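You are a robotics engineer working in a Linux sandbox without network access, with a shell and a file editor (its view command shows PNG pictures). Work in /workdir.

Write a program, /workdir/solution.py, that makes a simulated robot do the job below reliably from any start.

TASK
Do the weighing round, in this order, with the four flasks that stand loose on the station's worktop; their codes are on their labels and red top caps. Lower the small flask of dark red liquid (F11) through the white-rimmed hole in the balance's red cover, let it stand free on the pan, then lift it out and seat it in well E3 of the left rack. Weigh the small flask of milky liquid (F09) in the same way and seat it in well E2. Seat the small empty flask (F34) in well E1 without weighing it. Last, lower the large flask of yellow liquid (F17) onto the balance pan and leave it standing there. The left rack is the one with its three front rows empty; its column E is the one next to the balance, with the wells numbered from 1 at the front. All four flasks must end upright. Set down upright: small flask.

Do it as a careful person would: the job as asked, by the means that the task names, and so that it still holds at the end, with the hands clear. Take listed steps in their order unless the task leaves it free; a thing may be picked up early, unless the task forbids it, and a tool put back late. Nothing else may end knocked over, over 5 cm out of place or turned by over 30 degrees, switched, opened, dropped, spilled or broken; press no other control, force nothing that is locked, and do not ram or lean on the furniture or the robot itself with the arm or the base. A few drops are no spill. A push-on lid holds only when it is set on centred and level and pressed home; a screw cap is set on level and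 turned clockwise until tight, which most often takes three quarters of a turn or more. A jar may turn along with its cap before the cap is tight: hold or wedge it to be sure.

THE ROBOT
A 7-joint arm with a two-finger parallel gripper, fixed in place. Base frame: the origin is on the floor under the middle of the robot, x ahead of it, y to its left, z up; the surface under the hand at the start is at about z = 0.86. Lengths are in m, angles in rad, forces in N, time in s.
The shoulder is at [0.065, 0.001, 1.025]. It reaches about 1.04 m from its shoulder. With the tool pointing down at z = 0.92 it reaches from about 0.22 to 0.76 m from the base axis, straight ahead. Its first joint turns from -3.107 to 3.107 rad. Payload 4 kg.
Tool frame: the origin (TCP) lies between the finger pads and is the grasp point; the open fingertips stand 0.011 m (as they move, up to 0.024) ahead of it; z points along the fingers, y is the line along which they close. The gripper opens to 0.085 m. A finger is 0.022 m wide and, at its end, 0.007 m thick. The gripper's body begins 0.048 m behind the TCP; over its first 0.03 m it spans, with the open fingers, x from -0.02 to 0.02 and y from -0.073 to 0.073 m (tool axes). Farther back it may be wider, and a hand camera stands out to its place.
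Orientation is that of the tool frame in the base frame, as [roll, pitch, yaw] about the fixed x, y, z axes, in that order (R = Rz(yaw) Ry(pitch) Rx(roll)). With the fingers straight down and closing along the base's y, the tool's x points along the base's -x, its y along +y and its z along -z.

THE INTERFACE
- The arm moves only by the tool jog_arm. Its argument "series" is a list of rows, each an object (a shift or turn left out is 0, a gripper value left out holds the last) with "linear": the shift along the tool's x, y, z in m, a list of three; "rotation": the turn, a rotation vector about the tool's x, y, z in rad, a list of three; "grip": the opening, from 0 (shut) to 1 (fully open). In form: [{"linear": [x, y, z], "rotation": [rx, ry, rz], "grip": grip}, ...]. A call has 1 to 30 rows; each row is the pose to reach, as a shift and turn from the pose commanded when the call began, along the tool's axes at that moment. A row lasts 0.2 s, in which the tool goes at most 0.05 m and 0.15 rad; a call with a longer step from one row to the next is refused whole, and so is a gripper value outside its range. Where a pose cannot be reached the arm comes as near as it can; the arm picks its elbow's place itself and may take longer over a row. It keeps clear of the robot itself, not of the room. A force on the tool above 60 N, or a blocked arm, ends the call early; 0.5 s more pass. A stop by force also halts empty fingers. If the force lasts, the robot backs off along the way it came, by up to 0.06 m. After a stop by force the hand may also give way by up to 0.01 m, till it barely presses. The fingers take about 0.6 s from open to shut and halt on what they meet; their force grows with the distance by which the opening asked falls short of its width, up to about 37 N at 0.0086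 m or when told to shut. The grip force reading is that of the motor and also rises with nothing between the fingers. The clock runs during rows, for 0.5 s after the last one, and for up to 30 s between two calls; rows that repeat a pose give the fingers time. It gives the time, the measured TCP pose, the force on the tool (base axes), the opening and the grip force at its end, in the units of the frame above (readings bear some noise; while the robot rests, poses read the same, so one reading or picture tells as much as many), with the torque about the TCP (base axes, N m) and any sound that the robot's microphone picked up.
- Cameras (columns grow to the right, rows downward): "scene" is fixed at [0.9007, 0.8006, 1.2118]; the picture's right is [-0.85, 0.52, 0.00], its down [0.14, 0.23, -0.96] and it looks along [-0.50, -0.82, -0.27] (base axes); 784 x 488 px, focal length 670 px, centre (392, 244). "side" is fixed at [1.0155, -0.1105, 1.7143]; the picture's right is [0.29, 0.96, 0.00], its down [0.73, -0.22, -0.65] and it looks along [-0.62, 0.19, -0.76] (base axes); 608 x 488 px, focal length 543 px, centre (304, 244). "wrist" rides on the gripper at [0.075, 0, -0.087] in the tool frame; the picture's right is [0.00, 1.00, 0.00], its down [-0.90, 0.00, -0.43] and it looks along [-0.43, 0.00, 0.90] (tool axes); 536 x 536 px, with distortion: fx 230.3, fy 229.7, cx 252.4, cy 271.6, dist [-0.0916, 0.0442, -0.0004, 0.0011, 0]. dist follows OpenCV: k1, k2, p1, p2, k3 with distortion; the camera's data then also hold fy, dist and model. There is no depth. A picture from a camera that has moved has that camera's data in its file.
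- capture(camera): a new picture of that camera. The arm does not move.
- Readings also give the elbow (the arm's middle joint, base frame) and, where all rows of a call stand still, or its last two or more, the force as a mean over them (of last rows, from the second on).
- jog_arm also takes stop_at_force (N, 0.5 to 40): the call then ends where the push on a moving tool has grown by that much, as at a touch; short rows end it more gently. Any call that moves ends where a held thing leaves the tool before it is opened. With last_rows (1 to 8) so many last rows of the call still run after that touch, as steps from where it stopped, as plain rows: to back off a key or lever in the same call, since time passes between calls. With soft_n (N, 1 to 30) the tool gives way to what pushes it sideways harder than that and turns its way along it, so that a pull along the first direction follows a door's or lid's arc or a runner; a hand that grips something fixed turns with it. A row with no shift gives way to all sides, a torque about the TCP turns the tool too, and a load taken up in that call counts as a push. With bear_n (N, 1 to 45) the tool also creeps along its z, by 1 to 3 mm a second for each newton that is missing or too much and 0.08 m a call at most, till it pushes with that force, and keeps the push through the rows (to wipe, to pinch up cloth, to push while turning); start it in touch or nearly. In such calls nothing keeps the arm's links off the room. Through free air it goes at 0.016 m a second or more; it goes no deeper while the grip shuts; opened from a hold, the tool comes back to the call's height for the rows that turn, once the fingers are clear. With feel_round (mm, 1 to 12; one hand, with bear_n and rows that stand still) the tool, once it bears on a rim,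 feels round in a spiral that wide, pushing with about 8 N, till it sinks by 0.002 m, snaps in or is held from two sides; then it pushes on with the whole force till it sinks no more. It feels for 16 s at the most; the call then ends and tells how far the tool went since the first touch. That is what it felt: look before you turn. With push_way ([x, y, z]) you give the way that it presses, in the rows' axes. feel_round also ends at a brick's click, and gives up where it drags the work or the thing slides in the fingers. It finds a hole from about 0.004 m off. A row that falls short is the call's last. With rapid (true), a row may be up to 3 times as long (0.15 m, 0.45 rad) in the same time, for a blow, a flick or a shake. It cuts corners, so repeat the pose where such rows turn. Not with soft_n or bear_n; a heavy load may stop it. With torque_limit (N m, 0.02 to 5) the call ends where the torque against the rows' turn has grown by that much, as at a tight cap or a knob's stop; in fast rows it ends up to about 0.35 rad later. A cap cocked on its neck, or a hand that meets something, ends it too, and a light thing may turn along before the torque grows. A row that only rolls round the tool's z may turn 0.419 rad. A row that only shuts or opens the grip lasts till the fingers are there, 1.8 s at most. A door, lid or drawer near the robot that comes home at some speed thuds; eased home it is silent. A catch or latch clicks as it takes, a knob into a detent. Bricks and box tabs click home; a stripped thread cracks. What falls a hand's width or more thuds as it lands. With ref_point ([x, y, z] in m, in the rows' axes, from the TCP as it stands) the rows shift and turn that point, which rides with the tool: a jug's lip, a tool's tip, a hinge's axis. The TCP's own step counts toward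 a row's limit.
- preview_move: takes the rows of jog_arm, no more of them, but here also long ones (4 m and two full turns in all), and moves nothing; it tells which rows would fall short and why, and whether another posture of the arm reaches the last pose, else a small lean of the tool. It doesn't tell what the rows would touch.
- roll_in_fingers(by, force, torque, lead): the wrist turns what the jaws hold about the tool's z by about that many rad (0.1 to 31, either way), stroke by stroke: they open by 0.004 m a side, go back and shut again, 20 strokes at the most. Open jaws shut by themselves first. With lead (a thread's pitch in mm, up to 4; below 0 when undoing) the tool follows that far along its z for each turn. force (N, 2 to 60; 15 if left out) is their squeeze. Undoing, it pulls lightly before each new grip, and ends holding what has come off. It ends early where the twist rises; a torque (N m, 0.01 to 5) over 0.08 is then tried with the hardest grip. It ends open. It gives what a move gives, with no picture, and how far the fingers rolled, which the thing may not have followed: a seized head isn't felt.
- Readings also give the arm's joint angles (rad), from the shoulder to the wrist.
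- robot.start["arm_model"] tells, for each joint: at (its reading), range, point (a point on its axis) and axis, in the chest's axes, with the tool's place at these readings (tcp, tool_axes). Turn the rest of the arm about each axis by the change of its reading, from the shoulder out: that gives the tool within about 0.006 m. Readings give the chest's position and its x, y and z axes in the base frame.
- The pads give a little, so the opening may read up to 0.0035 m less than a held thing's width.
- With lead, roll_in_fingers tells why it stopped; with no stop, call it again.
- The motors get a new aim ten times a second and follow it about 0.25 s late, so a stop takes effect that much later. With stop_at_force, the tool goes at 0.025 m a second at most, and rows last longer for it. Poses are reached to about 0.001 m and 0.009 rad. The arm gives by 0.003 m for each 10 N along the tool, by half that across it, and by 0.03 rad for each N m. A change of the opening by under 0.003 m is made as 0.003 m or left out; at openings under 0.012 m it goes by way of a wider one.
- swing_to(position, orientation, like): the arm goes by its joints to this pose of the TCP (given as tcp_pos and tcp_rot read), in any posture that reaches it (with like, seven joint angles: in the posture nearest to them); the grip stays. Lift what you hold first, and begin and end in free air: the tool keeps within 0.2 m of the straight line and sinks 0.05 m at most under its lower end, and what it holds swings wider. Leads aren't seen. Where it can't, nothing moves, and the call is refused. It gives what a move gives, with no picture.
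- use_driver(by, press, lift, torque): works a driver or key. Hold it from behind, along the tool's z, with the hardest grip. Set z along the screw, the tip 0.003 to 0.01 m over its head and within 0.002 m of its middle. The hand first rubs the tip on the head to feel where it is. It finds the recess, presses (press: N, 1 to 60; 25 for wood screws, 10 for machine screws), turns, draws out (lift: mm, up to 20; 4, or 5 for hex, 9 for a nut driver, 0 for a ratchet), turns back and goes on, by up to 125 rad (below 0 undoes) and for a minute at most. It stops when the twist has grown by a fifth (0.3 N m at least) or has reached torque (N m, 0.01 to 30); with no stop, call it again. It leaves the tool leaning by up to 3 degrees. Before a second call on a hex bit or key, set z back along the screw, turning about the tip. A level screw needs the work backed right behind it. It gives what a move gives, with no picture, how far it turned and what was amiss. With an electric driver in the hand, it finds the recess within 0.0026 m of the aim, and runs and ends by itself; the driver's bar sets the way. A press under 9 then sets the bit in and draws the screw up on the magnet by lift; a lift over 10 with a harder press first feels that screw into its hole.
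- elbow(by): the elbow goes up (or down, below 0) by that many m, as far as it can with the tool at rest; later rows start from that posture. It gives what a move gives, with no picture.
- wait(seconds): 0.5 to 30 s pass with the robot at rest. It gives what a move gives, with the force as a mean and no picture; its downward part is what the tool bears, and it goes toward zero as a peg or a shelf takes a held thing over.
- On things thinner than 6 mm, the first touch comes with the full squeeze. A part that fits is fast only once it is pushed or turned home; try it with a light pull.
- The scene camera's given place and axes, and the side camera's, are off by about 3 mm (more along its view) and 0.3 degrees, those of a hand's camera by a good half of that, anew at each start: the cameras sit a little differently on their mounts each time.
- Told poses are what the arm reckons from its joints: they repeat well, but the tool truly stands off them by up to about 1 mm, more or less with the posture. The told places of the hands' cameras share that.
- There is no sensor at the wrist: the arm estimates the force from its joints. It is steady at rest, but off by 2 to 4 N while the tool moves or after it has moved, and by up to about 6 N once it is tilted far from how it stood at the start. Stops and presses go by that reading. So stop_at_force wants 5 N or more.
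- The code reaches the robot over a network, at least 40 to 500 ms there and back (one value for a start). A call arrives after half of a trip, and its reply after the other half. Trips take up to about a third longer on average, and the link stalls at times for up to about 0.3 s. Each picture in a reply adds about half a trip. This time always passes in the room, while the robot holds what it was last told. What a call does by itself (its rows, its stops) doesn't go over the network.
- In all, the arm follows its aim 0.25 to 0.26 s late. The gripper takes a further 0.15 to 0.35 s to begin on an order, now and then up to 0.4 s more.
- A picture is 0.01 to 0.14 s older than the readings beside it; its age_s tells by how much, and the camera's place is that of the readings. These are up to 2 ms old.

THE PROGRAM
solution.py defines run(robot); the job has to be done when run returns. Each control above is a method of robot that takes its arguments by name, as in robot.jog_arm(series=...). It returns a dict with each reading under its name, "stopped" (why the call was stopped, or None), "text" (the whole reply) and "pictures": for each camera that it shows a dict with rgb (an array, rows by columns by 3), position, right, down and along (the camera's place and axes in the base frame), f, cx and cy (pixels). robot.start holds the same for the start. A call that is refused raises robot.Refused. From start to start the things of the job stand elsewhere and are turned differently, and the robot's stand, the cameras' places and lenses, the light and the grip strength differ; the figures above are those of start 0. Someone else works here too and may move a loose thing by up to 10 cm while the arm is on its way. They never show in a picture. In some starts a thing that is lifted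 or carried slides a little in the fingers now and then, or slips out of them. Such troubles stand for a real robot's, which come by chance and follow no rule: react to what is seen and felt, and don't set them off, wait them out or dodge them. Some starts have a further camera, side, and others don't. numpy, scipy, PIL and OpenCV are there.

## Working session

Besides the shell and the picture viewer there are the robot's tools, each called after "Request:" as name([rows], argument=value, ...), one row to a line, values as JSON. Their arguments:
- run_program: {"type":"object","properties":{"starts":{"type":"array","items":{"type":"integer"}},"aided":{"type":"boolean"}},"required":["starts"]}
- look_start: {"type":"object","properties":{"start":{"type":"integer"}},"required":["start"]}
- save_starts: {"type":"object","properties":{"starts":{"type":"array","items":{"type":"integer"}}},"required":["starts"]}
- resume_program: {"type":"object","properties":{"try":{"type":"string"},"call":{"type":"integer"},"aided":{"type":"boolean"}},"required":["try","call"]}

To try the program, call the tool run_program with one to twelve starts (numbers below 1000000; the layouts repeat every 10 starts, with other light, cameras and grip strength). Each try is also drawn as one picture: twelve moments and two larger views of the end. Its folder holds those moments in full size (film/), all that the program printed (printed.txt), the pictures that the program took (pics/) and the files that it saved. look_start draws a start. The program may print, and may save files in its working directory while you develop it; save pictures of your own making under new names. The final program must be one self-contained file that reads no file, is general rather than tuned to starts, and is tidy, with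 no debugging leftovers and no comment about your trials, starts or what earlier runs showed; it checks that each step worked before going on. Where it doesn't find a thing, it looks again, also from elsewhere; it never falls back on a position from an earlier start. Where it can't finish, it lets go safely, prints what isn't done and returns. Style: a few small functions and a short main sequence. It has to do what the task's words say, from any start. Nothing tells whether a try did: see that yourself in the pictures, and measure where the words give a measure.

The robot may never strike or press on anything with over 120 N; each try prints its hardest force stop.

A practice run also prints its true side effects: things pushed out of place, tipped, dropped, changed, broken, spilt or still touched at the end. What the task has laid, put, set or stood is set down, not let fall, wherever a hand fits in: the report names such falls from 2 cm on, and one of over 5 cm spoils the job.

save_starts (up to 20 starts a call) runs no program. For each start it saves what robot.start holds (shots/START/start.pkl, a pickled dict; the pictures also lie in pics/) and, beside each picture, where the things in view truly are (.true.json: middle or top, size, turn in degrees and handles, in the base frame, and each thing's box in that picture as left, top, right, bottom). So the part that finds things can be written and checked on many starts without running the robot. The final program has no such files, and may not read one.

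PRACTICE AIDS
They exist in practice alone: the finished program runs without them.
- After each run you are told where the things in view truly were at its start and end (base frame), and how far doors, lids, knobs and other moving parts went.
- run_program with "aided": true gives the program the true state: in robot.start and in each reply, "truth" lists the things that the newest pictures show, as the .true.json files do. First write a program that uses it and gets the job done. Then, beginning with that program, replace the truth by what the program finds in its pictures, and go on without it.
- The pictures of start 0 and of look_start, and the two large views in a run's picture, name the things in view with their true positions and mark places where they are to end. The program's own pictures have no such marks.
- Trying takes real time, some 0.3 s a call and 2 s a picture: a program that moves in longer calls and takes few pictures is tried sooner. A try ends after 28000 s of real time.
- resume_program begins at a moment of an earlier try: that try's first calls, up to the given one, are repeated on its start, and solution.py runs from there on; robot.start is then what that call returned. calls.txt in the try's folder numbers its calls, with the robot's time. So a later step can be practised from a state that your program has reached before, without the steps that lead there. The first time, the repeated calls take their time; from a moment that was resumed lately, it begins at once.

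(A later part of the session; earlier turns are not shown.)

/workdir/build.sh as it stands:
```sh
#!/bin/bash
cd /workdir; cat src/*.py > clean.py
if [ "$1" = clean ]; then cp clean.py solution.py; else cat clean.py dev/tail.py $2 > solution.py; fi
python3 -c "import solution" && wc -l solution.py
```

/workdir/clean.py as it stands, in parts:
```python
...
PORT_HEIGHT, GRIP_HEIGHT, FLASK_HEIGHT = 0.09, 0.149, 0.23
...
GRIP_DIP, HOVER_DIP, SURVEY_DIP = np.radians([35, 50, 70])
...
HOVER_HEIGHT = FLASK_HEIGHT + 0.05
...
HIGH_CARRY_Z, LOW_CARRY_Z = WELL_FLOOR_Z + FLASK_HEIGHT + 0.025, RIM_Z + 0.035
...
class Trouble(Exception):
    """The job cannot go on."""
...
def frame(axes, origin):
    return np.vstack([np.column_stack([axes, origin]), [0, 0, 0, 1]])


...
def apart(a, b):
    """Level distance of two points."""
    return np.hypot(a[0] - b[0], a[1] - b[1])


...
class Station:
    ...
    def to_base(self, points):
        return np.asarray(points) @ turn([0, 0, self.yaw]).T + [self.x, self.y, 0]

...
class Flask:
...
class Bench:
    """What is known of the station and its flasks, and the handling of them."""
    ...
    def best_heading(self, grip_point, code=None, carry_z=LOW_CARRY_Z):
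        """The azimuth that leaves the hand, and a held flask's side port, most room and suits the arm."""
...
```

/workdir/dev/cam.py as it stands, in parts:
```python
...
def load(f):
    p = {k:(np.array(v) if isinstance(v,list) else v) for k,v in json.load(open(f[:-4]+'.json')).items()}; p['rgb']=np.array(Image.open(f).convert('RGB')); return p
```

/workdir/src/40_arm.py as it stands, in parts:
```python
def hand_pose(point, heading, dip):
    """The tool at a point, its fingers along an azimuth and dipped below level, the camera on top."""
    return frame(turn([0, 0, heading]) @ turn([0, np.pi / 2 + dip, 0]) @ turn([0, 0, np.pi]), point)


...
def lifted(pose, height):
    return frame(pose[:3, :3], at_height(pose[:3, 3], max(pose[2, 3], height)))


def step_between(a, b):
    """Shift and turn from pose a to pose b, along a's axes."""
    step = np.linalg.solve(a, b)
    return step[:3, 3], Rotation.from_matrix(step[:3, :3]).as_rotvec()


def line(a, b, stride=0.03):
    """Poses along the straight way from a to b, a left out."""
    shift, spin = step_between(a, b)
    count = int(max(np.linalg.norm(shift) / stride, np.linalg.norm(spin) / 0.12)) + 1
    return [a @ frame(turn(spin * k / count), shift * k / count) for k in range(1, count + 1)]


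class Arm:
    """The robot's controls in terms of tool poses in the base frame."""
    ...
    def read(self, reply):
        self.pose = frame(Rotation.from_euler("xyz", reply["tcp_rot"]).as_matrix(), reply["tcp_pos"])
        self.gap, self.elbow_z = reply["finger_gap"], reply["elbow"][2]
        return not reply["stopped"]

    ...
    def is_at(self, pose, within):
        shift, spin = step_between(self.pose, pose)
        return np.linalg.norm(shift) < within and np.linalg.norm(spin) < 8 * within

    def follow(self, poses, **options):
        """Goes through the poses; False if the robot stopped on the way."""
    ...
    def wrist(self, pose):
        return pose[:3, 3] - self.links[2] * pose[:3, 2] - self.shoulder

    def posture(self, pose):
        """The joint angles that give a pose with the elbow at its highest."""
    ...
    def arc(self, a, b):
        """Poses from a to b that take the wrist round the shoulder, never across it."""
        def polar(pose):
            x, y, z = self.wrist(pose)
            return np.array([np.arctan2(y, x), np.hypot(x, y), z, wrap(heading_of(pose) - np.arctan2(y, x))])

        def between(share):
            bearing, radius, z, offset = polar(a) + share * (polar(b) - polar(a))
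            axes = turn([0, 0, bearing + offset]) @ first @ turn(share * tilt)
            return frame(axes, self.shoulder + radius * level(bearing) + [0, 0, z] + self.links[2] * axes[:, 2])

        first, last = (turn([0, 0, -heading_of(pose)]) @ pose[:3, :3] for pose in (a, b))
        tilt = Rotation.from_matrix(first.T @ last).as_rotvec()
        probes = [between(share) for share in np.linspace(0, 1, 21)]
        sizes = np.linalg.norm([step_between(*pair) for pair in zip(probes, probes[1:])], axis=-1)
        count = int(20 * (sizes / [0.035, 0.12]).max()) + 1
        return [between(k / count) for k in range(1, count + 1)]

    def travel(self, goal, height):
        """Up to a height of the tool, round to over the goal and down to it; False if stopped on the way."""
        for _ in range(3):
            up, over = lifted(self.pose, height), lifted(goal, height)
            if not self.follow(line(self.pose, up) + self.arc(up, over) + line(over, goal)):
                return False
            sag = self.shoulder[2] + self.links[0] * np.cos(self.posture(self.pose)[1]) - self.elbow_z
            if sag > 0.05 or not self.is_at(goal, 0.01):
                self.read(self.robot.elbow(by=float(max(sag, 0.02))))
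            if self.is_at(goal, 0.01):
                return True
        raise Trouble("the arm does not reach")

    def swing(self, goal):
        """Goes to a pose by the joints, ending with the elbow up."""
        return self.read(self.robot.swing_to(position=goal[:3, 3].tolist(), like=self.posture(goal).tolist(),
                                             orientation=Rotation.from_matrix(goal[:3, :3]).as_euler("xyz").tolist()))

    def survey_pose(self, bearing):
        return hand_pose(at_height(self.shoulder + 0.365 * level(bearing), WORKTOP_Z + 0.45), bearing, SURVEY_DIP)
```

```bash
cd /workdir && cat src/30_station.py src/35_caps.py; cat dev/tail.py dev/ex2.py
```

```text
@dataclass
class Station:
    x: float
    y: float
    yaw: float

    def to_base(self, points):
        return np.asarray(points) @ turn([0, 0, self.yaw]).T + [self.x, self.y, 0]

    def from_base(self, points):
        return (np.asarray(points) - [self.x, self.y, 0]) @ turn([0, 0, self.yaw])

    def seat(self, name):
        """Where a flask's foot belongs on the pan or in a well of column E."""
        if name == "pan":
            return self.to_base([0, 0, PAN_Z])
        return self.to_base([*front_wells(1)[int(name[1]) - 1], WELL_FLOOR_Z])

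    def on_worktop(self, point):
        x, y, _ = self.from_base(point)
        return WORKTOP_FRONT - 0.02 < x < RACK_FRONT and abs(y) < WORKTOP_HALF

    def obstacles(self):
        """Balls on the balance's cover and on the tops of whatever flasks the racks may hold."""
        cover = grid(np.linspace(-0.13, 0.11, 9), np.linspace(-0.135, 0.165, 11), RIM_Z - 0.02).reshape(-1, 3)
        steps, z = WELL_PITCH * np.arange(6), WELL_FLOOR_Z + FLASK_HEIGHT - 0.012
        left = grid(WELL_E1[0] + steps[3:], WELL_E1[1] + steps[:5], z).reshape(-1, 3)
        right = grid(RIGHT_WELL_A1[0] + steps, RIGHT_WELL_A1[1] - steps[:5], z).reshape(-1, 3)
        return np.insert(self.to_base(np.vstack([cover, left, right])), 3, 0.02, axis=1)


def front_wells(columns):
    return [WELL_E1 + WELL_PITCH * np.array([row, column]) for row in range(3) for column in range(columns)]


def station_plan(xs, ys):
    """The station from above, level by level: above 0 where it is red, below 0 where it is not."""
    x, y = np.meshgrid(xs, ys, indexing="ij")
    worktop, rack, cover = np.zeros((3,) + x.shape, np.float32)
    worktop[x < RACK_FRONT - 0.03] = -0.3
    worktop[(x < RACK_FRONT - 0.03) & (x > WORKTOP_FRONT) & (np.abs(y) > 0.15)] = 0.3
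    rack[(x > RACK_FRONT) & (x < 0.06) & (y > 0.2)] = 1
    for well in front_wells(5):
        rack[np.hypot(x - well[0], y - well[1]) < RING_RADIUS] = -1
    cover[(np.abs(x) < 0.115) & (np.abs(y) < 0.143)] = 1
    cover[np.maximum(np.abs(x), np.abs(y)) < RIM_HALF] = -3
    return {WORKTOP_Z: worktop, RING_Z: rack, RIM_Z: cover}


def rough_station(views, cell=0.005):
    """Slides and turns the station's plan over the red parts of the pictures."""
    xs, ys, span = np.arange(-0.56, 0.12, cell), np.arange(-0.4, 0.65, cell), np.arange(-1.2, 1.2, cell)
    plan = station_plan(xs, ys)
    seen = {}
    for z in plan:
        plane = grid(span, span, z)
        red = sum(v.sample(np.clip((v.red - 0.3) * 8, -1, 1) * v.past_hand(), plane) for v in views)
        seen[z] = red / np.maximum(1, sum(v.sample(v.past_hand(), plane) for v in views))
    found = []
    for degrees in range(-100, 101):
        spin = cv2.getRotationMatrix2D((-span[0] / cell,) * 2, -degrees, 1)
        score = sum(cv2.matchTemplate(cv2.warpAffine(seen[z], spin, seen[z].shape), plan[z], cv2.TM_CCORR)
                    for z in plan)
        row, column = np.unravel_index(score.argmax(), score.shape)
        x, y, _ = turn([0, 0, np.radians(degrees)]) @ [span[row] - xs[0], span[column] - ys[0], 0]
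        found.append((score.max(), x, y, np.radians(degrees)))
    return Station(*max(found)[1:])


def station_edges():
    """Points and outward normals on the outer edges of the hole's rim and of the wells' rings."""
    edges = [(RIM_HALF * level(a) + along * level(a + np.pi / 2) + [0, 0, RIM_Z], level(a))
             for a in np.arange(4) * np.pi / 2 for along in np.linspace(-0.035, 0.035, 25)]
    edges += [(np.r_[well, RING_Z] + RING_RADIUS * level(a), level(a))
              for well in front_wells(3) for a in np.arange(24) * np.pi / 12]
    return np.array(edges).transpose(1, 0, 2)


def find_edges(view, starts, ends):
    """The pixel on each short line where white gives way to red, and whether it clearly does."""
    steps = np.linspace(0, 1, 61)
    lines = starts[:, None] + steps[:, None] * (ends - starts)[:, None]
    fall = -gaussian_filter1d(view.sample(view.white, lines), 2, axis=1, order=1)
    at = fall.argmax(axis=1)
    points = lines[np.arange(len(lines)), at]
    outward = (ends - starts) / np.linalg.norm(ends - starts, axis=1, keepdims=True)
    sides = np.stack([points - 0.0015 * outward, points + 0.003 * outward])
    inside, outside = view.sample(view.red, sides)
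    clear = (at > 2) & (at < 58) & (outside > 0.2) & (outside > inside + 0.1)
    return view.project(points), clear & (view.sample(view.past_hand(), sides).min(axis=0) == 1)


def fit_station(views, station):
    """Fits station and camera mount to the edges. Also tells the lesser share of rim and of rings that fit."""
    points, normals = station_edges()
    mount_spread = np.array([0.002, 0.002, 0.004, 0.004, 0.004, 0.004])

    def misses(state, matches):
        place, result = Station(*state[:3]), []
        for view, (pixels, clear) in zip(views, matches):
            view.remount(state[3:])
            model = view.project(place.to_base(points))
            across = view.project(place.to_base(points + 0.001 * normals)) - model
            result.append(clear * np.sum((pixels - model) * across, axis=1) / np.linalg.norm(across, axis=1).clip(1e-6))
        return np.array(result)

    state = np.r_[station.x, station.y, station.yaw, np.zeros(6)]
    for reach in (0.010, 0.006, 0.004, 0.003):
        place, matches = Station(*state[:3]), []
        for view in views:
            view.remount(state[3:])
            matches.append(find_edges(view, *(place.to_base(points + s * reach * normals) for s in (-1, 1))))
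        state = least_squares(lambda s: np.r_[np.arctan(misses(s, matches).ravel()), 2 * s[3:] / mount_spread],
                              state, x_scale=0.002, max_nfev=30).x
    fits = (np.abs(misses(state, matches)) < 1) & np.array([clear for _, clear in matches])
    on_rim = points[:, 2] == RIM_Z
    share = min(fits[:, part].mean(axis=1).max() for part in (on_rim, ~on_rim))
    return Station(*state[:3]), state[3:], share


@dataclass
class Cap:
    """A flask's top face: x runs along its code, z is the flask's axis. match is 1 for a perfect likeness."""
    code: str
    top: np.ndarray
    axes: np.ndarray
    match: float = 0.0


@dataclass
class Flask:
    code: str
    pose: np.ndarray

    @property
    def foot(self):
        return self.pose[:3, 3]

    def balls(self):
        """Its top cap, screw cap and side port as balls."""
        port = [BODY_RADIUS[self.code] + PORT_STANDOFF, 0, PORT_HEIGHT, 0.011]
        return carried(np.array([[0, 0, FLASK_HEIGHT - 0.01, 0.02], [0, 0, GRIP_HEIGHT, 0.026], port]), self.pose)


def carried(balls, pose):
    return np.column_stack([balls[:, :3] @ pose[:3, :3].T + pose[:3, 3], balls[:, 3]])


@lru_cache(maxsize=None)
def lettering(code, blur):
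    """The code as on its cap, at 0.1 mm a pixel with the cap's middle at (200, 200); rows go with y."""
    shapes = [np.array([point.split(",") for point in outline.split()], np.int32) + [left, 154]
              for letter, left in zip(code, (90, 162, 236)) for outline in GLYPHS[letter]]
    return cv2.GaussianBlur(cv2.fillPoly(np.zeros((401, 401), np.float32), shapes, 1), (0, 0), blur)


def lettering_at(code, points, blur):
    pixels = (200 + points[..., :2] * 1e4).astype(np.float32)
    return cv2.remap(lettering(code, max(1, round(blur * 1e4))), pixels, None, cv2.INTER_LINEAR)


def fit_cap(view, cap, may_lean=False):
    """Shifts and turns a guessed cap until its lettering lies on that in the picture."""
    pixel = np.linalg.norm(cap.top - view.position) / view.lens["f"]
    ticks = np.arange(-0.0135, 0.0135, max(0.00025, pixel / 2))
    face = grid(ticks, ticks, 0.0)
    face = face[(np.linalg.norm(face, axis=-1) < 0.0135) & (np.abs(face[..., 1]) < 0.009)]
    x, y = face[:, :2].T * 100
    shading = np.linalg.qr(np.column_stack([np.ones_like(x), x, y, x * x, x * y, y * y]))[0]

    def pattern(values):
        values = values - shading @ (shading.T @ values)
        return values / (np.linalg.norm(values) + 1e-6)

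    def moved(step):
        lean = step[4:] if may_lean else (0, 0)
        return cap.top + step[:3], turn([*lean, step[3]]) @ cap.axes

    def misses(step, image, model):
        top, axes = moved(step)
        pixels = view.project(top + face @ axes.T)
        return pattern(map_coordinates(image, pixels.T[::-1], output=float, order=1, mode="nearest")) - model

    step = np.zeros(6 if may_lean else 4)
    for soften in (max(0.4, 0.0007 / pixel), 0.4):
        model = pattern(lettering_at(cap.code, face[None], pixel * np.hypot(soften, 0.8))[0])
        fit = least_squares(misses, step, x_scale=[0.001, 0.001, 0.003, 0.1, 0.1, 0.1][:len(step)], max_nfev=20,
                            args=(cv2.GaussianBlur(view.white, (0, 0), soften), model))
        step = fit.x
    return Cap(cap.code, *moved(step), match=1 - fit.cost)


def spot_caps(view, middle, reach, codes=tuple(BODY_RADIUS), cell=0.001):
    """The upright caps that the picture shows round a point and at about its height."""
    ticks, patch = np.arange(-reach - 0.016, reach + 0.016, cell), np.arange(-11, 12) * cell
    plane = middle + grid(ticks, ticks, 0.0)
    pixel = (view.position[2] - middle[2]) / view.lens["f"]
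    white = view.sample(cv2.GaussianBlur(view.white, (0, 0), max(0.3, 0.6 * cell / pixel)), plane)
    disc = cv2.circle(np.zeros((31, 31), np.float32), (15, 15), 13, 1, 2)
    red_round = cv2.filter2D(np.float32(view.sample(view.red, plane) > 0.12), -1, disc / disc.sum()) > 0.8
    angles, blur = np.radians(np.arange(0, 360, 10)), max(0.7 * cell, 0.9 * pixel)
    likeness, best_angle = {}, {}
    for code in codes:
        models = [lettering_at(code, grid(patch, patch, 0.0) @ turn([0, 0, angle]), blur) for angle in angles]
        scores = np.array([cv2.matchTemplate(white, model, cv2.TM_CCOEFF_NORMED) for model in models])
        likeness[code], best_angle[code] = np.pad(scores.max(axis=0), 11), np.pad(scores.argmax(axis=0), 11)
    left, caps = np.max(list(likeness.values()), axis=0) * red_round, []
    for _ in range(12):
        spot = np.unravel_index(left.argmax(), left.shape)
        if left[spot] < 0.55:
            break
        left[np.linalg.norm(plane - plane[spot], axis=-1) < 0.025] = 0
        fits = [fit_cap(view, Cap(code, plane[spot], turn([0, 0, angles[best_angle[code][spot]]]))) for code in codes]
        caps.append(max(fits, key=lambda cap: cap.match))
    return [cap for cap in caps if cap.match > SURE_MATCH and abs(cap.top[2] - middle[2]) < 0.03]


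def standing_flask(view, cap, floor):
    """The frame of the flask under a cap: origin at its foot, x toward its side port, a dark red knob."""
    angles, ticks = np.radians(np.arange(0, 360, 5)), np.linspace(-0.005, 0.005, 5)
    ports = at_height(cap.top, floor + PORT_HEIGHT) + (BODY_RADIUS[cap.code] + PORT_STANDOFF) * level(angles)
    red, green, _ = view.sample(view.rgb, ports[:, None] + grid(ticks, ticks, 0.0).reshape(-1, 3)).T
    angle = angles[np.mean((red > 1.6 * green + 5) / (green + 10), axis=0).argmax()]
    return Flask(cap.code, frame(turn([0, 0, angle]), at_height(cap.top, floor)))


import time as _time
_run = run
np.set_printoptions(precision=4, suppress=True, linewidth=200)
_SKIP = ('stopped', 'text', 't', 'tcp_pos', 'tcp_rot', 'force', 'ft_torque', 'finger_gap', 'grip_force', 'joint angles', 'elbow', 'chest position', 'chest axes', 'truth', 'pictures', "joints allow a turn about the tool's z of", 'mean force')
_LOG = []
def _say(*a): _LOG.append(' '.join(map(str, a)))
class _Proxy:
    def __init__(s, r): s.r = r; s.start = r.start; s.Refused = r.Refused; s.n = 0; s.tcp = r.start['tcp_pos']
    def __getattr__(s, name):
        def call(**kw):
            t = _time.time(); l = getattr(s.r, name)(**kw); s.n += 1; w = '#%d %s w%.0f' % (s.n, name, _time.time() - t)
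            if name == 'capture':
                tr = l.get('truth') or []
                _say(w, l['pictures'][kw['camera']]['position'], [(x['name'][:5], x['centre'], x['yaw'], x['tilt'], x['foot_top_z']) for x in tr if 'tilt' in x and apart(x['centre'], s.tcp) < 0.04 and x['name'] != 'airlock'])
            else:
                s.tcp = l['tcp_pos']
                _say(w, len(kw.get('series', [])), 't', l['t'], l['tcp_pos'], 'F', l['force'], 'gap', l['finger_gap'], l['grip_force'], 'q', np.round(l['joint angles'], 1), 'el', np.round(l['elbow'], 2), l['stopped'] or '', {k: v for k, v in l.items() if k not in _SKIP and not k.startswith('stopped')} or '')
            return l
        return call
def _spy(owner, name, show):
    f = getattr(owner, name) if owner else globals()[name]
    def g(*a, **k):
        r = f(*a, **k); _say('   ', name, show(a, r)); return r
    setattr(owner, name, g) if owner else globals().__setitem__(name, g)
def _fl(f): return None if f is None else '%s %s yaw %.0f lean %s' % (f.code, f.foot, np.degrees(wrap(np.arctan2(f.pose[1, 0], f.pose[0, 0]) + np.pi / 2)), np.degrees(f.pose[:2, 2]).round(1))
_spy(None, 'fit_station', lambda a, r: (np.array([r[0].x, r[0].y, r[0].yaw]), r[1], round(float(r[2]), 2)))
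_spy(None, 'spot_caps', lambda a, r: ' '.join('%s %s %.3f' % (c.code, c.top, c.match) for c in r))
_spy(Hold, 'check', lambda a, r: _fl(r) + ' in tool %s' % (a[0].cap_in_tool[:3, 3] * 1000).round(1))
_spy(Bench, 'see_below', lambda a, r: _fl(r))
_spy(Bench, 'best_heading', lambda a, r: round(float(np.degrees(r))))
_spy(Bench, 'take', lambda a, r: r)
_spy(Bench, 'bring', lambda a, r: '======== done %s %s' % a[1:])
def run(robot):
    t = _time.time()
    try: _run(_Proxy(robot))
    finally:
        open('log.txt', 'w').write('\n'.join(_LOG) + '\n'); print('wall', _time.strftime('%H:%M:%S', _time.gmtime(t)), round(_time.time() - t))
def _run(robot):
    b = Bench(Arm(robot)); b.find_station(); arm = b.arm
    for p, h in [((0.27, 0.02), -70), ((0.27, -0.06), 60), ((0.28, 0.09), 90)]:
        for z in (1.17, 1.297):
            try: arm.travel(hand_pose(np.r_[p, z], np.radians(h), GRIP_DIP), 1.17)
            except Trouble as e: _say(e)
        arm.travel(hand_pose([0.7, 0, 1.21], np.sign(h) * 0.4, GRIP_DIP), 1.297)
    print(robot.r.preview_move(series=[dict(linear=[0, 0, -0.3])]))
```

```bash
cd /workdir && grep -n "#14" runs/004_start6/log.txt; cat runs/004_start4/log.txt | cut -c1-230; cat dev/base.py | head -80; cat dev/t_plan.py
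```

```text
21:#14 jog_arm w2 18 t 42.1 [0.2706, 0.02, 1.2968] F [1.4, -1.5, -1.2] gap 0.0852 0.0 q [-0.5 -0.2 -1.2  1.5  0.7  2.  -1.7] el [-0.04  0.04  1.43]  {'out of reach, approached as far as the arm can': "row 2 (row 2: the arm would meet the robot's body; short by 0.035 m and 0.052 rad)"}
#1 jog_arm w1 1 t 0.9 [0.3599, -0.286, 1.2101] F [-0.4, 0.8, -3.5] gap 0.085 0.1 q [-0.7  0.3  0.1  1.  -0.   1.9 -2.4] el [ 0.14 -0.08  1.43]  
#2 swing_to w8 0 t 8.5 [0.3388, -0.2351, 1.3107] F [-0.3, -0.7, -2.5] gap 0.085 0.0 q [-0.8 -0.  -0.1  1.1 -0.   1.7  0. ] el [0.05 0.01 1.44]  
#3 capture w2 [ 0.369  -0.2618  1.417 ] []
#4 jog_arm w3 10 t 11.6 [0.4248, -0.0009, 1.3089] F [-2.0, 1.3, -1.3] gap 0.085 0.1 q [-0.4 -0.  -0.4  1.1 -0.   1.7  0. ] el [0.05 0.   1.44]  
#5 capture w2 [0.4653 0.0006 1.4157] []
#6 jog_arm w2 10 t 14.7 [0.3405, 0.234, 1.3112] F [0.7, 0.5, -2.2] gap 0.085 0.0 q [-0.1 -0.  -0.7  1.1 -0.   1.7  0. ] el [ 0.05 -0.01  1.44]  
#7 capture w2 [0.3705 0.2606 1.4183] []
    fit_station (array([ 0.4867, -0.5015, -0.7849]), array([-0.0007,  0.0001,  0.0025, -0.002 , -0.0023,  0.001 ]), 0.68)
    best_heading 5
#8 jog_arm w7 20 t 22.0 [0.5824, -0.1841, 1.172] F [0.4, 1.3, -1.2] gap 0.085 0.1 q [-0.7  0.2 -0.2  1.5 -0.4  0.9  0.8] el [ 0.11 -0.05  1.44]  
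#9 capture w2 [ 0.5834 -0.1831  1.2867] []
    best_heading -25
#10 jog_arm w4 13 t 25.8 [0.4885, -0.5026, 1.172] F [0.6, 0.1, -2.0] gap 0.085 0.0 q [-1.   0.4  0.   1.2 -0.5  1.   0.7] el [ 0.15 -0.15  1.41]  
#11 capture w2 [ 0.4888 -0.5024  1.2866] []
    fit_station (array([ 0.4874, -0.501 , -0.7841]), array([-0.0011,  0.0003,  0.0023, -0.0017, -0.0024, -0.0004]), 0.75)
    spot_caps F09 [ 0.0976 -0.3778  1.1024] 0.971 F34 [ 0.4949 -0.0403  1.0893] 0.979 F11 [ 0.205  -0.1856  1.0918] 0.978 F17 [ 0.4044 -0.1132  1.0905] 0.987
    spot_caps F34 [ 0.4956 -0.0389  1.0882] 0.978 F17 [ 0.4035 -0.116   1.0892] 0.977
    spot_caps F34 [ 0.493  -0.0322  1.0946] 0.963
#12 jog_arm w12 29 t 38.6 [0.2714, 0.0178, 1.1723] F [-1.1, 0.2, -4.9] gap 0.085 0.1 q [ 1.  -0.  -0.1  1.9  0.7  1.9 -2.3] el [ 0.06 -0.02  1.45]  
#13 jog_arm w4 6 t 41.9 [0.2699, 0.0205, 1.2969] F [-1.4, -1.0, -4.0] gap 0.085 0.0 q [-0.4 -0.2 -1.2  1.5  0.8  2.1 -1.8] el [-0.02  0.02  1.44]  
#14 jog_arm w4 18 t 46.2 [0.6999, -0.001, 1.2111] F [-1.3, 2.3, -0.8] gap 0.085 0.0 q [-2.3 -0.4 -2.2  1.4  0.1  0.6 -0.5] el [0.15 0.13 1.41]  
#15 jog_arm w7 25 t 52.1 [0.2699, -0.0609, 1.1727] F [0.3, -0.5, -1.2] gap 0.085 0.1 q [-3.1 -0.1 -1.6  1.9 -0.7  2.   2.4] el [0.1  0.02 1.44]  
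#16 jog_arm w3 6 t 54.1 [0.2701, -0.0599, 1.2962] F [0.3, -0.2, -0.4] gap 0.085 0.1 q [-2.7  0.3 -1.8  1.5 -0.7  2.   1.7] el [-0.04 -0.03  1.43]  
#17 jog_arm w4 18 t 58.4 [0.6997, -0.0006, 1.2097] F [-0.6, 1.4, -2.0] gap 0.085 0.1 q [-0.9  0.4 -0.9  1.4 -0.2  0.6  0.7] el [ 0.15 -0.12  1.42]  
#18 jog_arm w5 16 t 62.3 [0.2812, 0.0912, 1.1704] F [0.3, 0.5, -1.8] gap 0.085 0.0 q [-1.8  0.7 -2.   1.9 -0.3  1.3  1.4] el [-0.02 -0.25  1.36]  
#19 elbow w2 0 t 64.6 [0.281, 0.0917, 1.1708] F [1.2, -0.3, -0.8] gap 0.085 0.0 q [-2.3  0.2 -1.8  1.9 -0.7  1.7  2.1] el [ 0.   -0.04  1.44]  
#20 jog_arm w3 6 t 66.5 [0.2793, 0.0904, 1.2963] F [1.8, -0.3, -0.8] gap 0.085 0.0 q [-2.2  0.3 -2.   1.5 -0.7  1.8  1.6] el [-0.03 -0.1   1.42]  
#21 jog_arm w4 18 t 70.8 [0.6998, 0.0001, 1.2088] F [0.6, 1.2, -1.7] gap 0.085 0.1 q [-0.8  0.4 -0.9  1.4 -0.3  0.6  0.7] el [ 0.16 -0.12  1.42]  
import numpy as np, cv2, pickle, time
from scipy.spatial.transform import Rotation as Rot

def tool_axes(az, dip):
    """Tool frame pointing along azimuth az, dip below level, camera on top."""
    z = np.array([np.cos(az)*np.cos(dip), np.sin(az)*np.cos(dip), -np.sin(dip)])
    x = np.array([np.cos(az)*np.sin(dip), np.sin(az)*np.sin(dip), np.cos(dip)])
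    return np.column_stack([x, np.cross(z, x), z])

class Kin:
    def __init__(s, start):
        m = start['arm_model']; A = np.array(start['chest axes']).T; c = np.array(start['chest position'])
        s.q0 = np.array(m['at']); s.lim = np.array(m['range'])
        s.pt = np.array(m['point']) @ A.T + c; s.ax = np.array(m['axis']) @ A.T
        s.ax /= np.linalg.norm(s.ax, axis=1)[:, None]
        s.tcp = A @ m['tcp'] + c; s.R = A @ np.array(m['tool_axes']).T
    def fk(s, q):
        R = np.eye(3); t = np.zeros(3); P = []; W = []
        turns = Rot.from_rotvec(s.ax * (q - s.q0)[:, None]).as_matrix()
        for i in range(7):
            P.append(R @ s.pt[i] + t); W.append(R @ s.ax[i])
            t = t + R @ (s.pt[i] - turns[i] @ s.pt[i]); R = R @ turns[i]
        return R @ s.tcp + t, R @ s.R, np.array(P), np.array(W)
    def ik(s, p, R, q, lock=True):
        q = np.array(q, float)
        for _ in range(80):
            pp, RR, P, W = s.fk(q)
            e = np.r_[p - pp, 0.3 * Rot.from_matrix(R @ RR.T).as_rotvec()]
            if np.linalg.norm(e) < 3e-4: return q
            J = np.vstack([np.cross(W, pp - P).T, 0.3 * W.T])
            if lock: J[:, 2] = 0
            d = J.T @ np.linalg.solve(J @ J.T + 1e-4 * np.eye(6), e)
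            q = np.clip(q + d * min(1, 0.4 / np.abs(d).max()), s.lim[:, 0], s.lim[:, 1])
        return None

class Arm:
    def __init__(s, robot):
        s.r = robot; s.last = robot.start; s.kin = Kin(robot.start); s.sync()
    def sync(s):
        s.p = np.array(s.last['tcp_pos']); s.R = Rot.from_euler('xyz', s.last['tcp_rot']).as_matrix()
    def go(s, p, R=None, step=0.04, turn=0.12, grip=None, hold=0, **kw):
        p = np.array(p, float); R = s.R if R is None else R
        rv = Rot.from_matrix(s.R.T @ R).as_rotvec(); d = s.R.T @ (p - s.p)
        n = int(max(1, np.ceil(np.linalg.norm(d) / step), np.ceil(np.linalg.norm(rv) / turn)))
        rows = [dict(linear=(d * k / n).tolist(), rotation=(rv * k / n).tolist()) for k in range(1, n + 1)]
        rows += [dict(rows[-1]) for _ in range(hold)]
        if grip is not None:
            for r in rows: r['grip'] = grip
        s.last = s.r.jog_arm(series=rows, **kw); s.p, s.R = p, R
        s.show('go', p)
        if s.last['stopped']: s.sync()
        return s.last
    def swing(s, p, R, like):
        s.last = s.r.swing_to(position=list(map(float, p)), orientation=Rot.from_matrix(R).as_euler('xyz').tolist(), like=list(map(float, like)))
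        s.p, s.R = np.array(p, float), R
        s.show('swing', p)
    def show(s, tag, p):
        l = s.last
        print(tag, np.round(p, 4), 't', l['t'], l['tcp_pos'], 'dR', np.round(Rot.from_matrix(s.R.T @ Rot.from_euler('xyz', l['tcp_rot']).as_matrix()).as_rotvec(), 3), 'F', l['force'], 'gap', l['finger_gap'], l['grip_force'], 'q', l['joint angles'], 'el', l['elbow'], l['stopped'], list(l['pictures']))
import pickle,time,sys
sys.path.insert(0,'.')
from clean import *
class R: start=pickle.load(open('shots/0/start.pkl','rb'))
arm=Arm(R); b=Bench(arm); arm.pose=arm.survey_pose(0.); print(arm.links,arm.shoulder,arm.tool_in_camera.round(3),arm.posture(arm.pose).round(2))
rng=np.random.default_rng(0); rows=[]
for it in range(int(sys.argv[1])):
    b.station=[Station(.7,-.01,0),Station(.75,.04,0),Station(.75,-.06,0),Station(.8,-.01,0),Station(.487,-.502,-np.pi/4),Station(.5,.49,np.pi/4)][it%6]; b.flasks={}
    for c,(lo,hi) in dict(F11=(-.1,.1),F09=(-.25,-.1),F34=(.25,.42),F17=(.1,.25)).items():
        while True:
            p=b.station.to_base([rng.uniform(-.46,-.28),rng.uniform(lo-.07,hi+.07),.86])
            if all(apart(p,f.foot)>.085 for f in b.flasks.values()):break
        b.flasks[c]=Flask(c,frame(np.eye(3),p))
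    todo=[('F11',b.flasks['F11'].foot,HIGH_CARRY_Z),('F09',b.flasks['F09'].foot,HIGH_CARRY_Z),('F34',b.flasks['F34'].foot,HIGH_CARRY_Z),('F34',b.station.seat('E1'),HIGH_CARRY_Z),('F17',b.flasks['F17'].foot,HIGH_CARRY_Z)]
    if it<6: todo+=[('x',b.station.seat('pan'),HIGH_CARRY_Z),('x',b.station.seat('E3'),LOW_CARRY_Z)]
    for c,foot,cz in todo:
        g=foot+[0,0,GRIP_HEIGHT]
        try: h=b.best_heading(g,c,cz)
        except Trouble: print(it,c,g.round(2),'NO ROOM',[f.foot.round(2) for f in b.flasks.values()]); b.flasks.pop(c,None); continue
        b.flasks.pop(c,None)
        ob=np.vstack([f.balls() for f in b.flasks.values()]+[b.station.obstacles()])
        P=[hand_pose(g,h,GRIP_DIP),hand_pose(at_height(g,cz+GRIP_HEIGHT),h,GRIP_DIP),hand_pose(foot+[0,0,HOVER_HEIGHT],h,HOVER_DIP)]
        r=room(carried(HAND,P[0]),ob); s=sum(map(arm.strain,P))
        if r<0.005 or s>5: print(it,c,g.round(2),round(np.degrees(h)),'room %.3f strain %.2f'%(r,s),[arm.posture(p).round(2).tolist() for p in P])
```

```bash
cd /workdir && ls runs/004_start6 runs/004_start6/film; ls runs
```

```text
runs/004_start6:
calls.txt
film
film.png
log.txt
pics
printed.txt
solution.py

runs/004_start6/film:
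00_0s.png
01_9s.png
02_9s.png
03_15s.png
04_20s.png
05_20s.png
06_36s.png
07_36s.png
08_41s.png
09_47s.png
10_47s.png
11_47s.png
002_start10
003_start10
004_start4
004_start6
```

View /workdir/runs/004_start6/film.png

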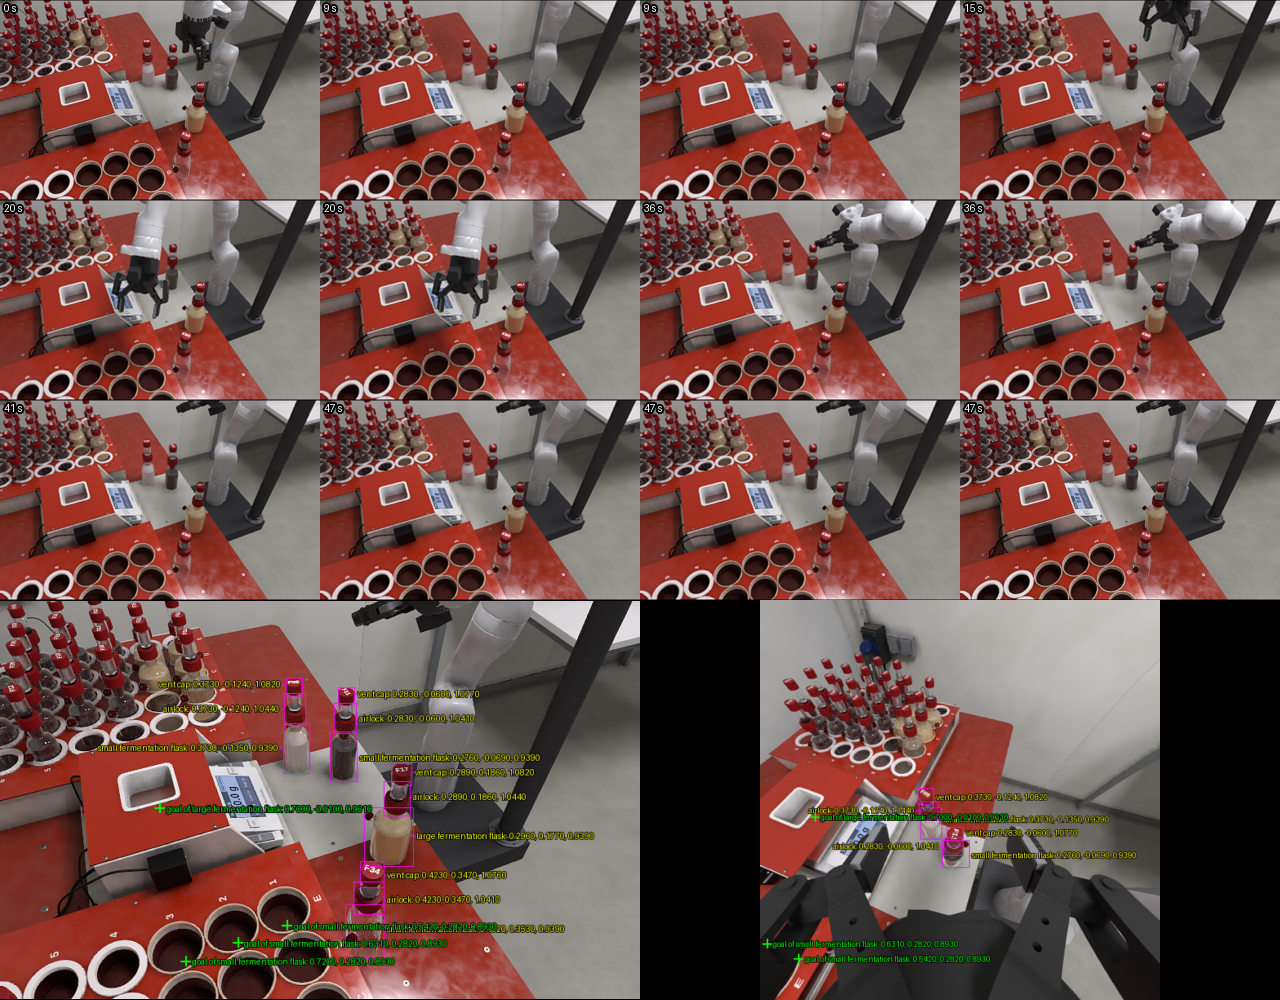

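```bash
cd /workdir && python3 - <<'E'
import re
p='src/40_arm.py'; s=open(p).read()
old=s[s.index('    def travel(self, goal, height):'):s.index('    def swing(self, goal):')]
new='''    def eased(self, pose, lowest):
        """The pose, lowered if need be: close to the shoulder the wrist cannot bend enough high up."""
        while self.posture(pose)[5] > 1.98 and pose[2, 3] > lowest + 0.004:
            pose = frame(pose[:3, :3], pose[:3, 3] - [0, 0, 0.004])
        return pose

    def way(self, goal, height):
        """Poses up to a height of the tool, round to over the goal and down to it."""
        up, over = lifted(self.pose, height), lifted(goal, height)
        vias = [self.eased(pose, min(height, LOW_CARRY_Z + GRIP_HEIGHT)) for pose in [up] + self.arc(up, over)]
        across = [pose for pair in zip(vias, vias[1:]) for pose in line(*pair, stride=0.04)]
        return line(self.pose, vias[0]) + across + line(vias[-1], goal)

    def travel(self, goal, height):
        """Goes that way, keeping the elbow up; False if the robot stopped on the way."""
        for _ in range(5):
            if not self.follow(self.way(goal, height)):
                return False
            sag = self.shoulder[2] + self.links[0] * np.cos(self.posture(self.pose)[1]) - self.elbow_z
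            if sag > 0.05 or not self.is_at(goal, 0.01):
                self.read(self.robot.elbow(by=float(max(sag, 0.02))))
            if self.is_at(goal, 0.01):
                return True
        raise Trouble("the arm does not reach")

'''
s=s.replace(old,new).replace("(sizes / [0.035, 0.12])","(sizes / [0.035, 0.115])")
s=s.replace('''        self.gap, self.elbow_z = reply["finger_gap"], reply["elbow"][2]''','''        self.gap, self.elbow_z, self.angles = reply["finger_gap"], reply["elbow"][2], reply["joint angles"]''')
open(p,'w').write(s)
E
./build.sh && cat > dev/t_way.py <<'E'
import pickle,time,sys,json,glob
sys.path.insert(0,'.')
from clean import *
np.set_printoptions(precision=2,suppress=True,linewidth=200)
class R: start=pickle.load(open('shots/0/start.pkl','rb'))
arm=Arm(R); b=Bench(arm); arm.pose=arm.survey_pose(0.)
rng=np.random.default_rng(int(sys.argv[2]))
def report(tag,poses):
    q=np.array([arm.posture(p) for p in poses])
    el=arm.shoulder+0.4208*np.c_[np.sin(q[:,1])*np.cos(q[:,0]),np.sin(q[:,1])*np.sin(q[:,0]),np.cos(q[:,1])]
    wr=np.array([arm.wrist(p)+arm.shoulder for p in poses])
    d=min(np.hypot(*((el*(1-s)+wr*s)[:,:2]-[-.05,.17]).T).min() for s in np.linspace(0,1,6))
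    st=np.array([np.linalg.norm(step_between(a,c),axis=1) for a,c in zip(poses,poses[1:])]).max(0)
    rho=min(apart(p[:3,3],arm.shoulder) for p in poses)
    if d<0.15 or q[:,5].max()>2.0 or q[:,3].max()>2.45 or abs(q[:,6]).max()>2.9 or abs(q[:,4]).max()>2.8 or st[0]>0.045 or st[1]>0.14 or rho<0.19: print(tag,'mast %.3f rho %.2f'%(d,rho),'min',q.min(0),'max',q.max(0),st,len(poses))
for it in range(int(sys.argv[1])):
    b.station=[Station(.7,-.01,0),Station(.75,.04,0),Station(.75,-.06,0),Station(.8,-.01,0),Station(.487,-.502,-np.pi/4),Station(.5,.49,np.pi/4)][it%6]; b.flasks={}
    for c,(lo,hi) in dict(F11=(-.1,.1),F09=(-.25,-.1),F34=(.25,.42),F17=(.1,.25)).items():
        while True:
            p=b.station.to_base([rng.uniform(-.46,-.28),rng.uniform(lo-.07,hi+.07),.86])
            if all(apart(p,f.foot)>.085 for f in b.flasks.values()):break
        b.flasks[c]=Flask(c,frame(np.eye(3),p))
    for c,seat in [('F11','pan'),('F09','pan'),('F34','E1'),('F17','pan')]:
        foot=b.flasks[c].foot; g=foot+[0,0,GRIP_HEIGHT]; x,y,_=foot-arm.shoulder
        arm.pose=arm.survey_pose(np.clip(np.arctan2(y,x),-1.6,1.3))
        try: h=b.best_heading(g,c,HIGH_CARRY_Z)
        except Trouble: print(it,c,'NO ROOM'); b.flasks.pop(c); continue
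        tag='%d %s %s rho %.2f h %d'%(it,c,foot[:2],np.hypot(x,y),np.degrees(h))
        b.flasks.pop(c)
        report(tag+' in ',arm.way(hand_pose(foot+[0,0,HOVER_HEIGHT],h,HOVER_DIP),1.173))
        arm.pose=hand_pose(g,h,GRIP_DIP); s=b.station.seat(seat)
        h2=b.best_heading(s+[0,0,GRIP_HEIGHT],c,HIGH_CARRY_Z)
        report(tag+' out',arm.way(hand_pose(s+[0,0,GRIP_HEIGHT+.096],h2,GRIP_DIP),HIGH_CARRY_Z+GRIP_HEIGHT))
E
python3 dev/t_way.py 36 0
```

```text
794 solution.py
4 F17 [ 0.34 -0.06] rho 0.29 h 50 in  mast 0.147 rho 0.29 min [-0.94 -0.13  0.    1.09 -0.68  1.44  0.  ] max [-0.2  -0.03  0.    1.9  -0.    1.74  1.89] [0.03 0.11] 13
10 F11 [ 0.25 -0.09] rho 0.21 h -100 out mast 0.201 rho 0.21 min [-0.62 -0.06  0.    1.09  0.63  0.79 -2.62] max [ 0.59  0.32  0.    2.22  0.97  2.04 -0.84] [0.03 0.03] 28
16 F11 [ 0.13 -0.21] rho 0.22 h -145 in  mast 0.149 rho 0.22 min [-1.25 -0.15  0.    1.09 -0.    1.5  -2.15] max [-0.39 -0.03  0.    1.91  0.63  1.84  0.  ] [0.03 0.11] 15
16 F11 [ 0.13 -0.21] rho 0.22 h -145 out mast 0.187 rho 0.22 min [-0.62 -0.06  0.    1.09  0.66  0.79 -2.6 ] max [-0.23  0.32  0.    2.21  0.97  2.02 -0.84] [0.04 0.08] 28
17 F34 [-0.1   0.57] rho 0.59 h 170 in  mast 0.127 rho 0.36 min [ 1.3  -0.03  0.    0.93 -0.7   1.39  0.  ] max [ 1.51  0.55  0.    1.14 -0.    1.74  1.5 ] [0.03 0.11] 18
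22 F11 [ 0.22 -0.13] rho 0.21 h 35 in  mast 0.142 rho 0.21 min [-1.57 -0.16  0.    1.09 -0.63  1.51  0.  ] max [-0.67 -0.03  0.    1.93 -0.    1.87  2.18] [0.03 0.11] 15
22 F11 [ 0.22 -0.13] rho 0.21 h 35 out mast 0.181 rho 0.21 min [-1.73 -0.07  0.    1.1  -0.97  0.78  0.82] max [-1.11  0.32  0.    2.23 -0.63  2.04  2.62] [0.03 0.07] 28
23 F11 [0.29 0.07] rho 0.24 h 85 in  mast 0.145 rho 0.24 min [-0.55 -0.16  0.    1.09 -0.64  1.48  0.  ] max [ 0.3  -0.03  0.    1.92 -0.    1.78  2.06] [0.03 0.11] 14
23 F34 [0.07 0.39] rho 0.39 h -150 in  mast 0.152 rho 0.36 min [ 1.21 -0.03  0.    0.98 -0.61  1.55  0.  ] max [ 1.3   0.53  0.    1.15 -0.    2.15  2.35] [0.02 0.11] 24
23 F34 [0.07 0.39] rho 0.39 h -150 out mast 0.177 rho 0.39 min [ 1.07  0.18  0.    0.83 -1.07  0.7   0.94] max [ 1.15  0.73  0.    1.73 -0.54  2.36  2.52] [0.03 0.11] 31
24 F09 [ 0.33 -0.1 ] rho 0.29 h 40 in  mast 0.146 rho 0.29 min [-1.09 -0.13  0.    1.09 -0.68  1.44  0.  ] max [-0.36 -0.03  0.    1.9  -0.    1.74  1.87] [0.03 0.11] 13
24 F34 [0.26 0.35] rho 0.40 h -40 in  mast 0.125 rho 0.36 min [ 1.06 -0.03  0.    1.09 -0.    1.51 -2.12] max [1.48 0.41 0.   1.27 0.63 1.94 0.  ] [0.02 0.11] 19
24 F34 [0.26 0.35] rho 0.40 h -40 out mast 0.114 rho 0.40 min [ 0.85  0.08  0.    0.98  0.69  0.69 -2.4 ] max [ 1.57  0.61  0.    1.84  1.1   2.1  -0.95] [0.03 0.06] 29
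25 F09 [ 0.32 -0.  ] rho 0.26 h 65 in  mast 0.146 rho 0.26 min [-0.79 -0.14  0.    1.09 -0.66  1.47  0.  ] max [-0.   -0.03  0.    1.91 -0.    1.74  1.98] [0.03 0.11] 14
28 F09 [ 0.1  -0.28] rho 0.28 h -145 in  mast 0.147 rho 0.28 min [-1.44 -0.13  0.    1.09 -0.    1.45 -1.92] max [-0.68 -0.03  0.    1.9   0.67  1.74  0.  ] [0.03 0.11] 13
29 F34 [0.   0.56] rho 0.56 h 155 in  mast 0.150 rho 0.36 min [ 1.3  -0.03  0.    1.09 -0.7   1.35  0.  ] max [ 1.31  0.43  0.    1.24 -0.    1.74  1.5 ] [0.03 0.11] 16
30 F34 [0.33 0.3 ] rho 0.40 h -35 in  mast 0.149 rho 0.36 min [ 0.85 -0.03  0.    1.09 -0.    1.46 -1.96] max [1.33 0.29 0.   1.45 0.66 1.76 0.  ] [0.02 0.11] 17
30 F34 [0.33 0.3 ] rho 0.40 h -35 out mast 0.131 rho 0.40 min [ 0.85  0.08  0.    1.1   0.73  0.69 -2.34] max [ 1.44  0.49  0.    1.84  1.1   1.98 -0.95] [0.03 0.07] 26
35 F09 [0.31 0.08] rho 0.27 h 80 in  mast 0.150 rho 0.27 min [-0.48 -0.15  0.    1.09 -0.67  1.45  0.  ] max [ 0.31 -0.03  0.    1.92 -0.    1.74  1.94] [0.03 0.11] 13
35 F34 [-0.11  0.45] rho 0.48 h -175 in  mast 0.121 rho 0.36 min [ 1.3  -0.03  0.    1.09 -0.69  1.43  0.  ] max [ 1.5   0.38  0.    1.31 -0.    1.74  1.77] [0.02 0.11] 21
35 F34 [-0.11  0.45] rho 0.48 h -175 out mast 0.140 rho 0.48 min [ 1.07  0.18  0.    0.94 -1.07  0.7   0.94] max [ 1.39  0.54  0.    1.73 -0.73  1.91  2.19] [0.03 0.11] 29
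```

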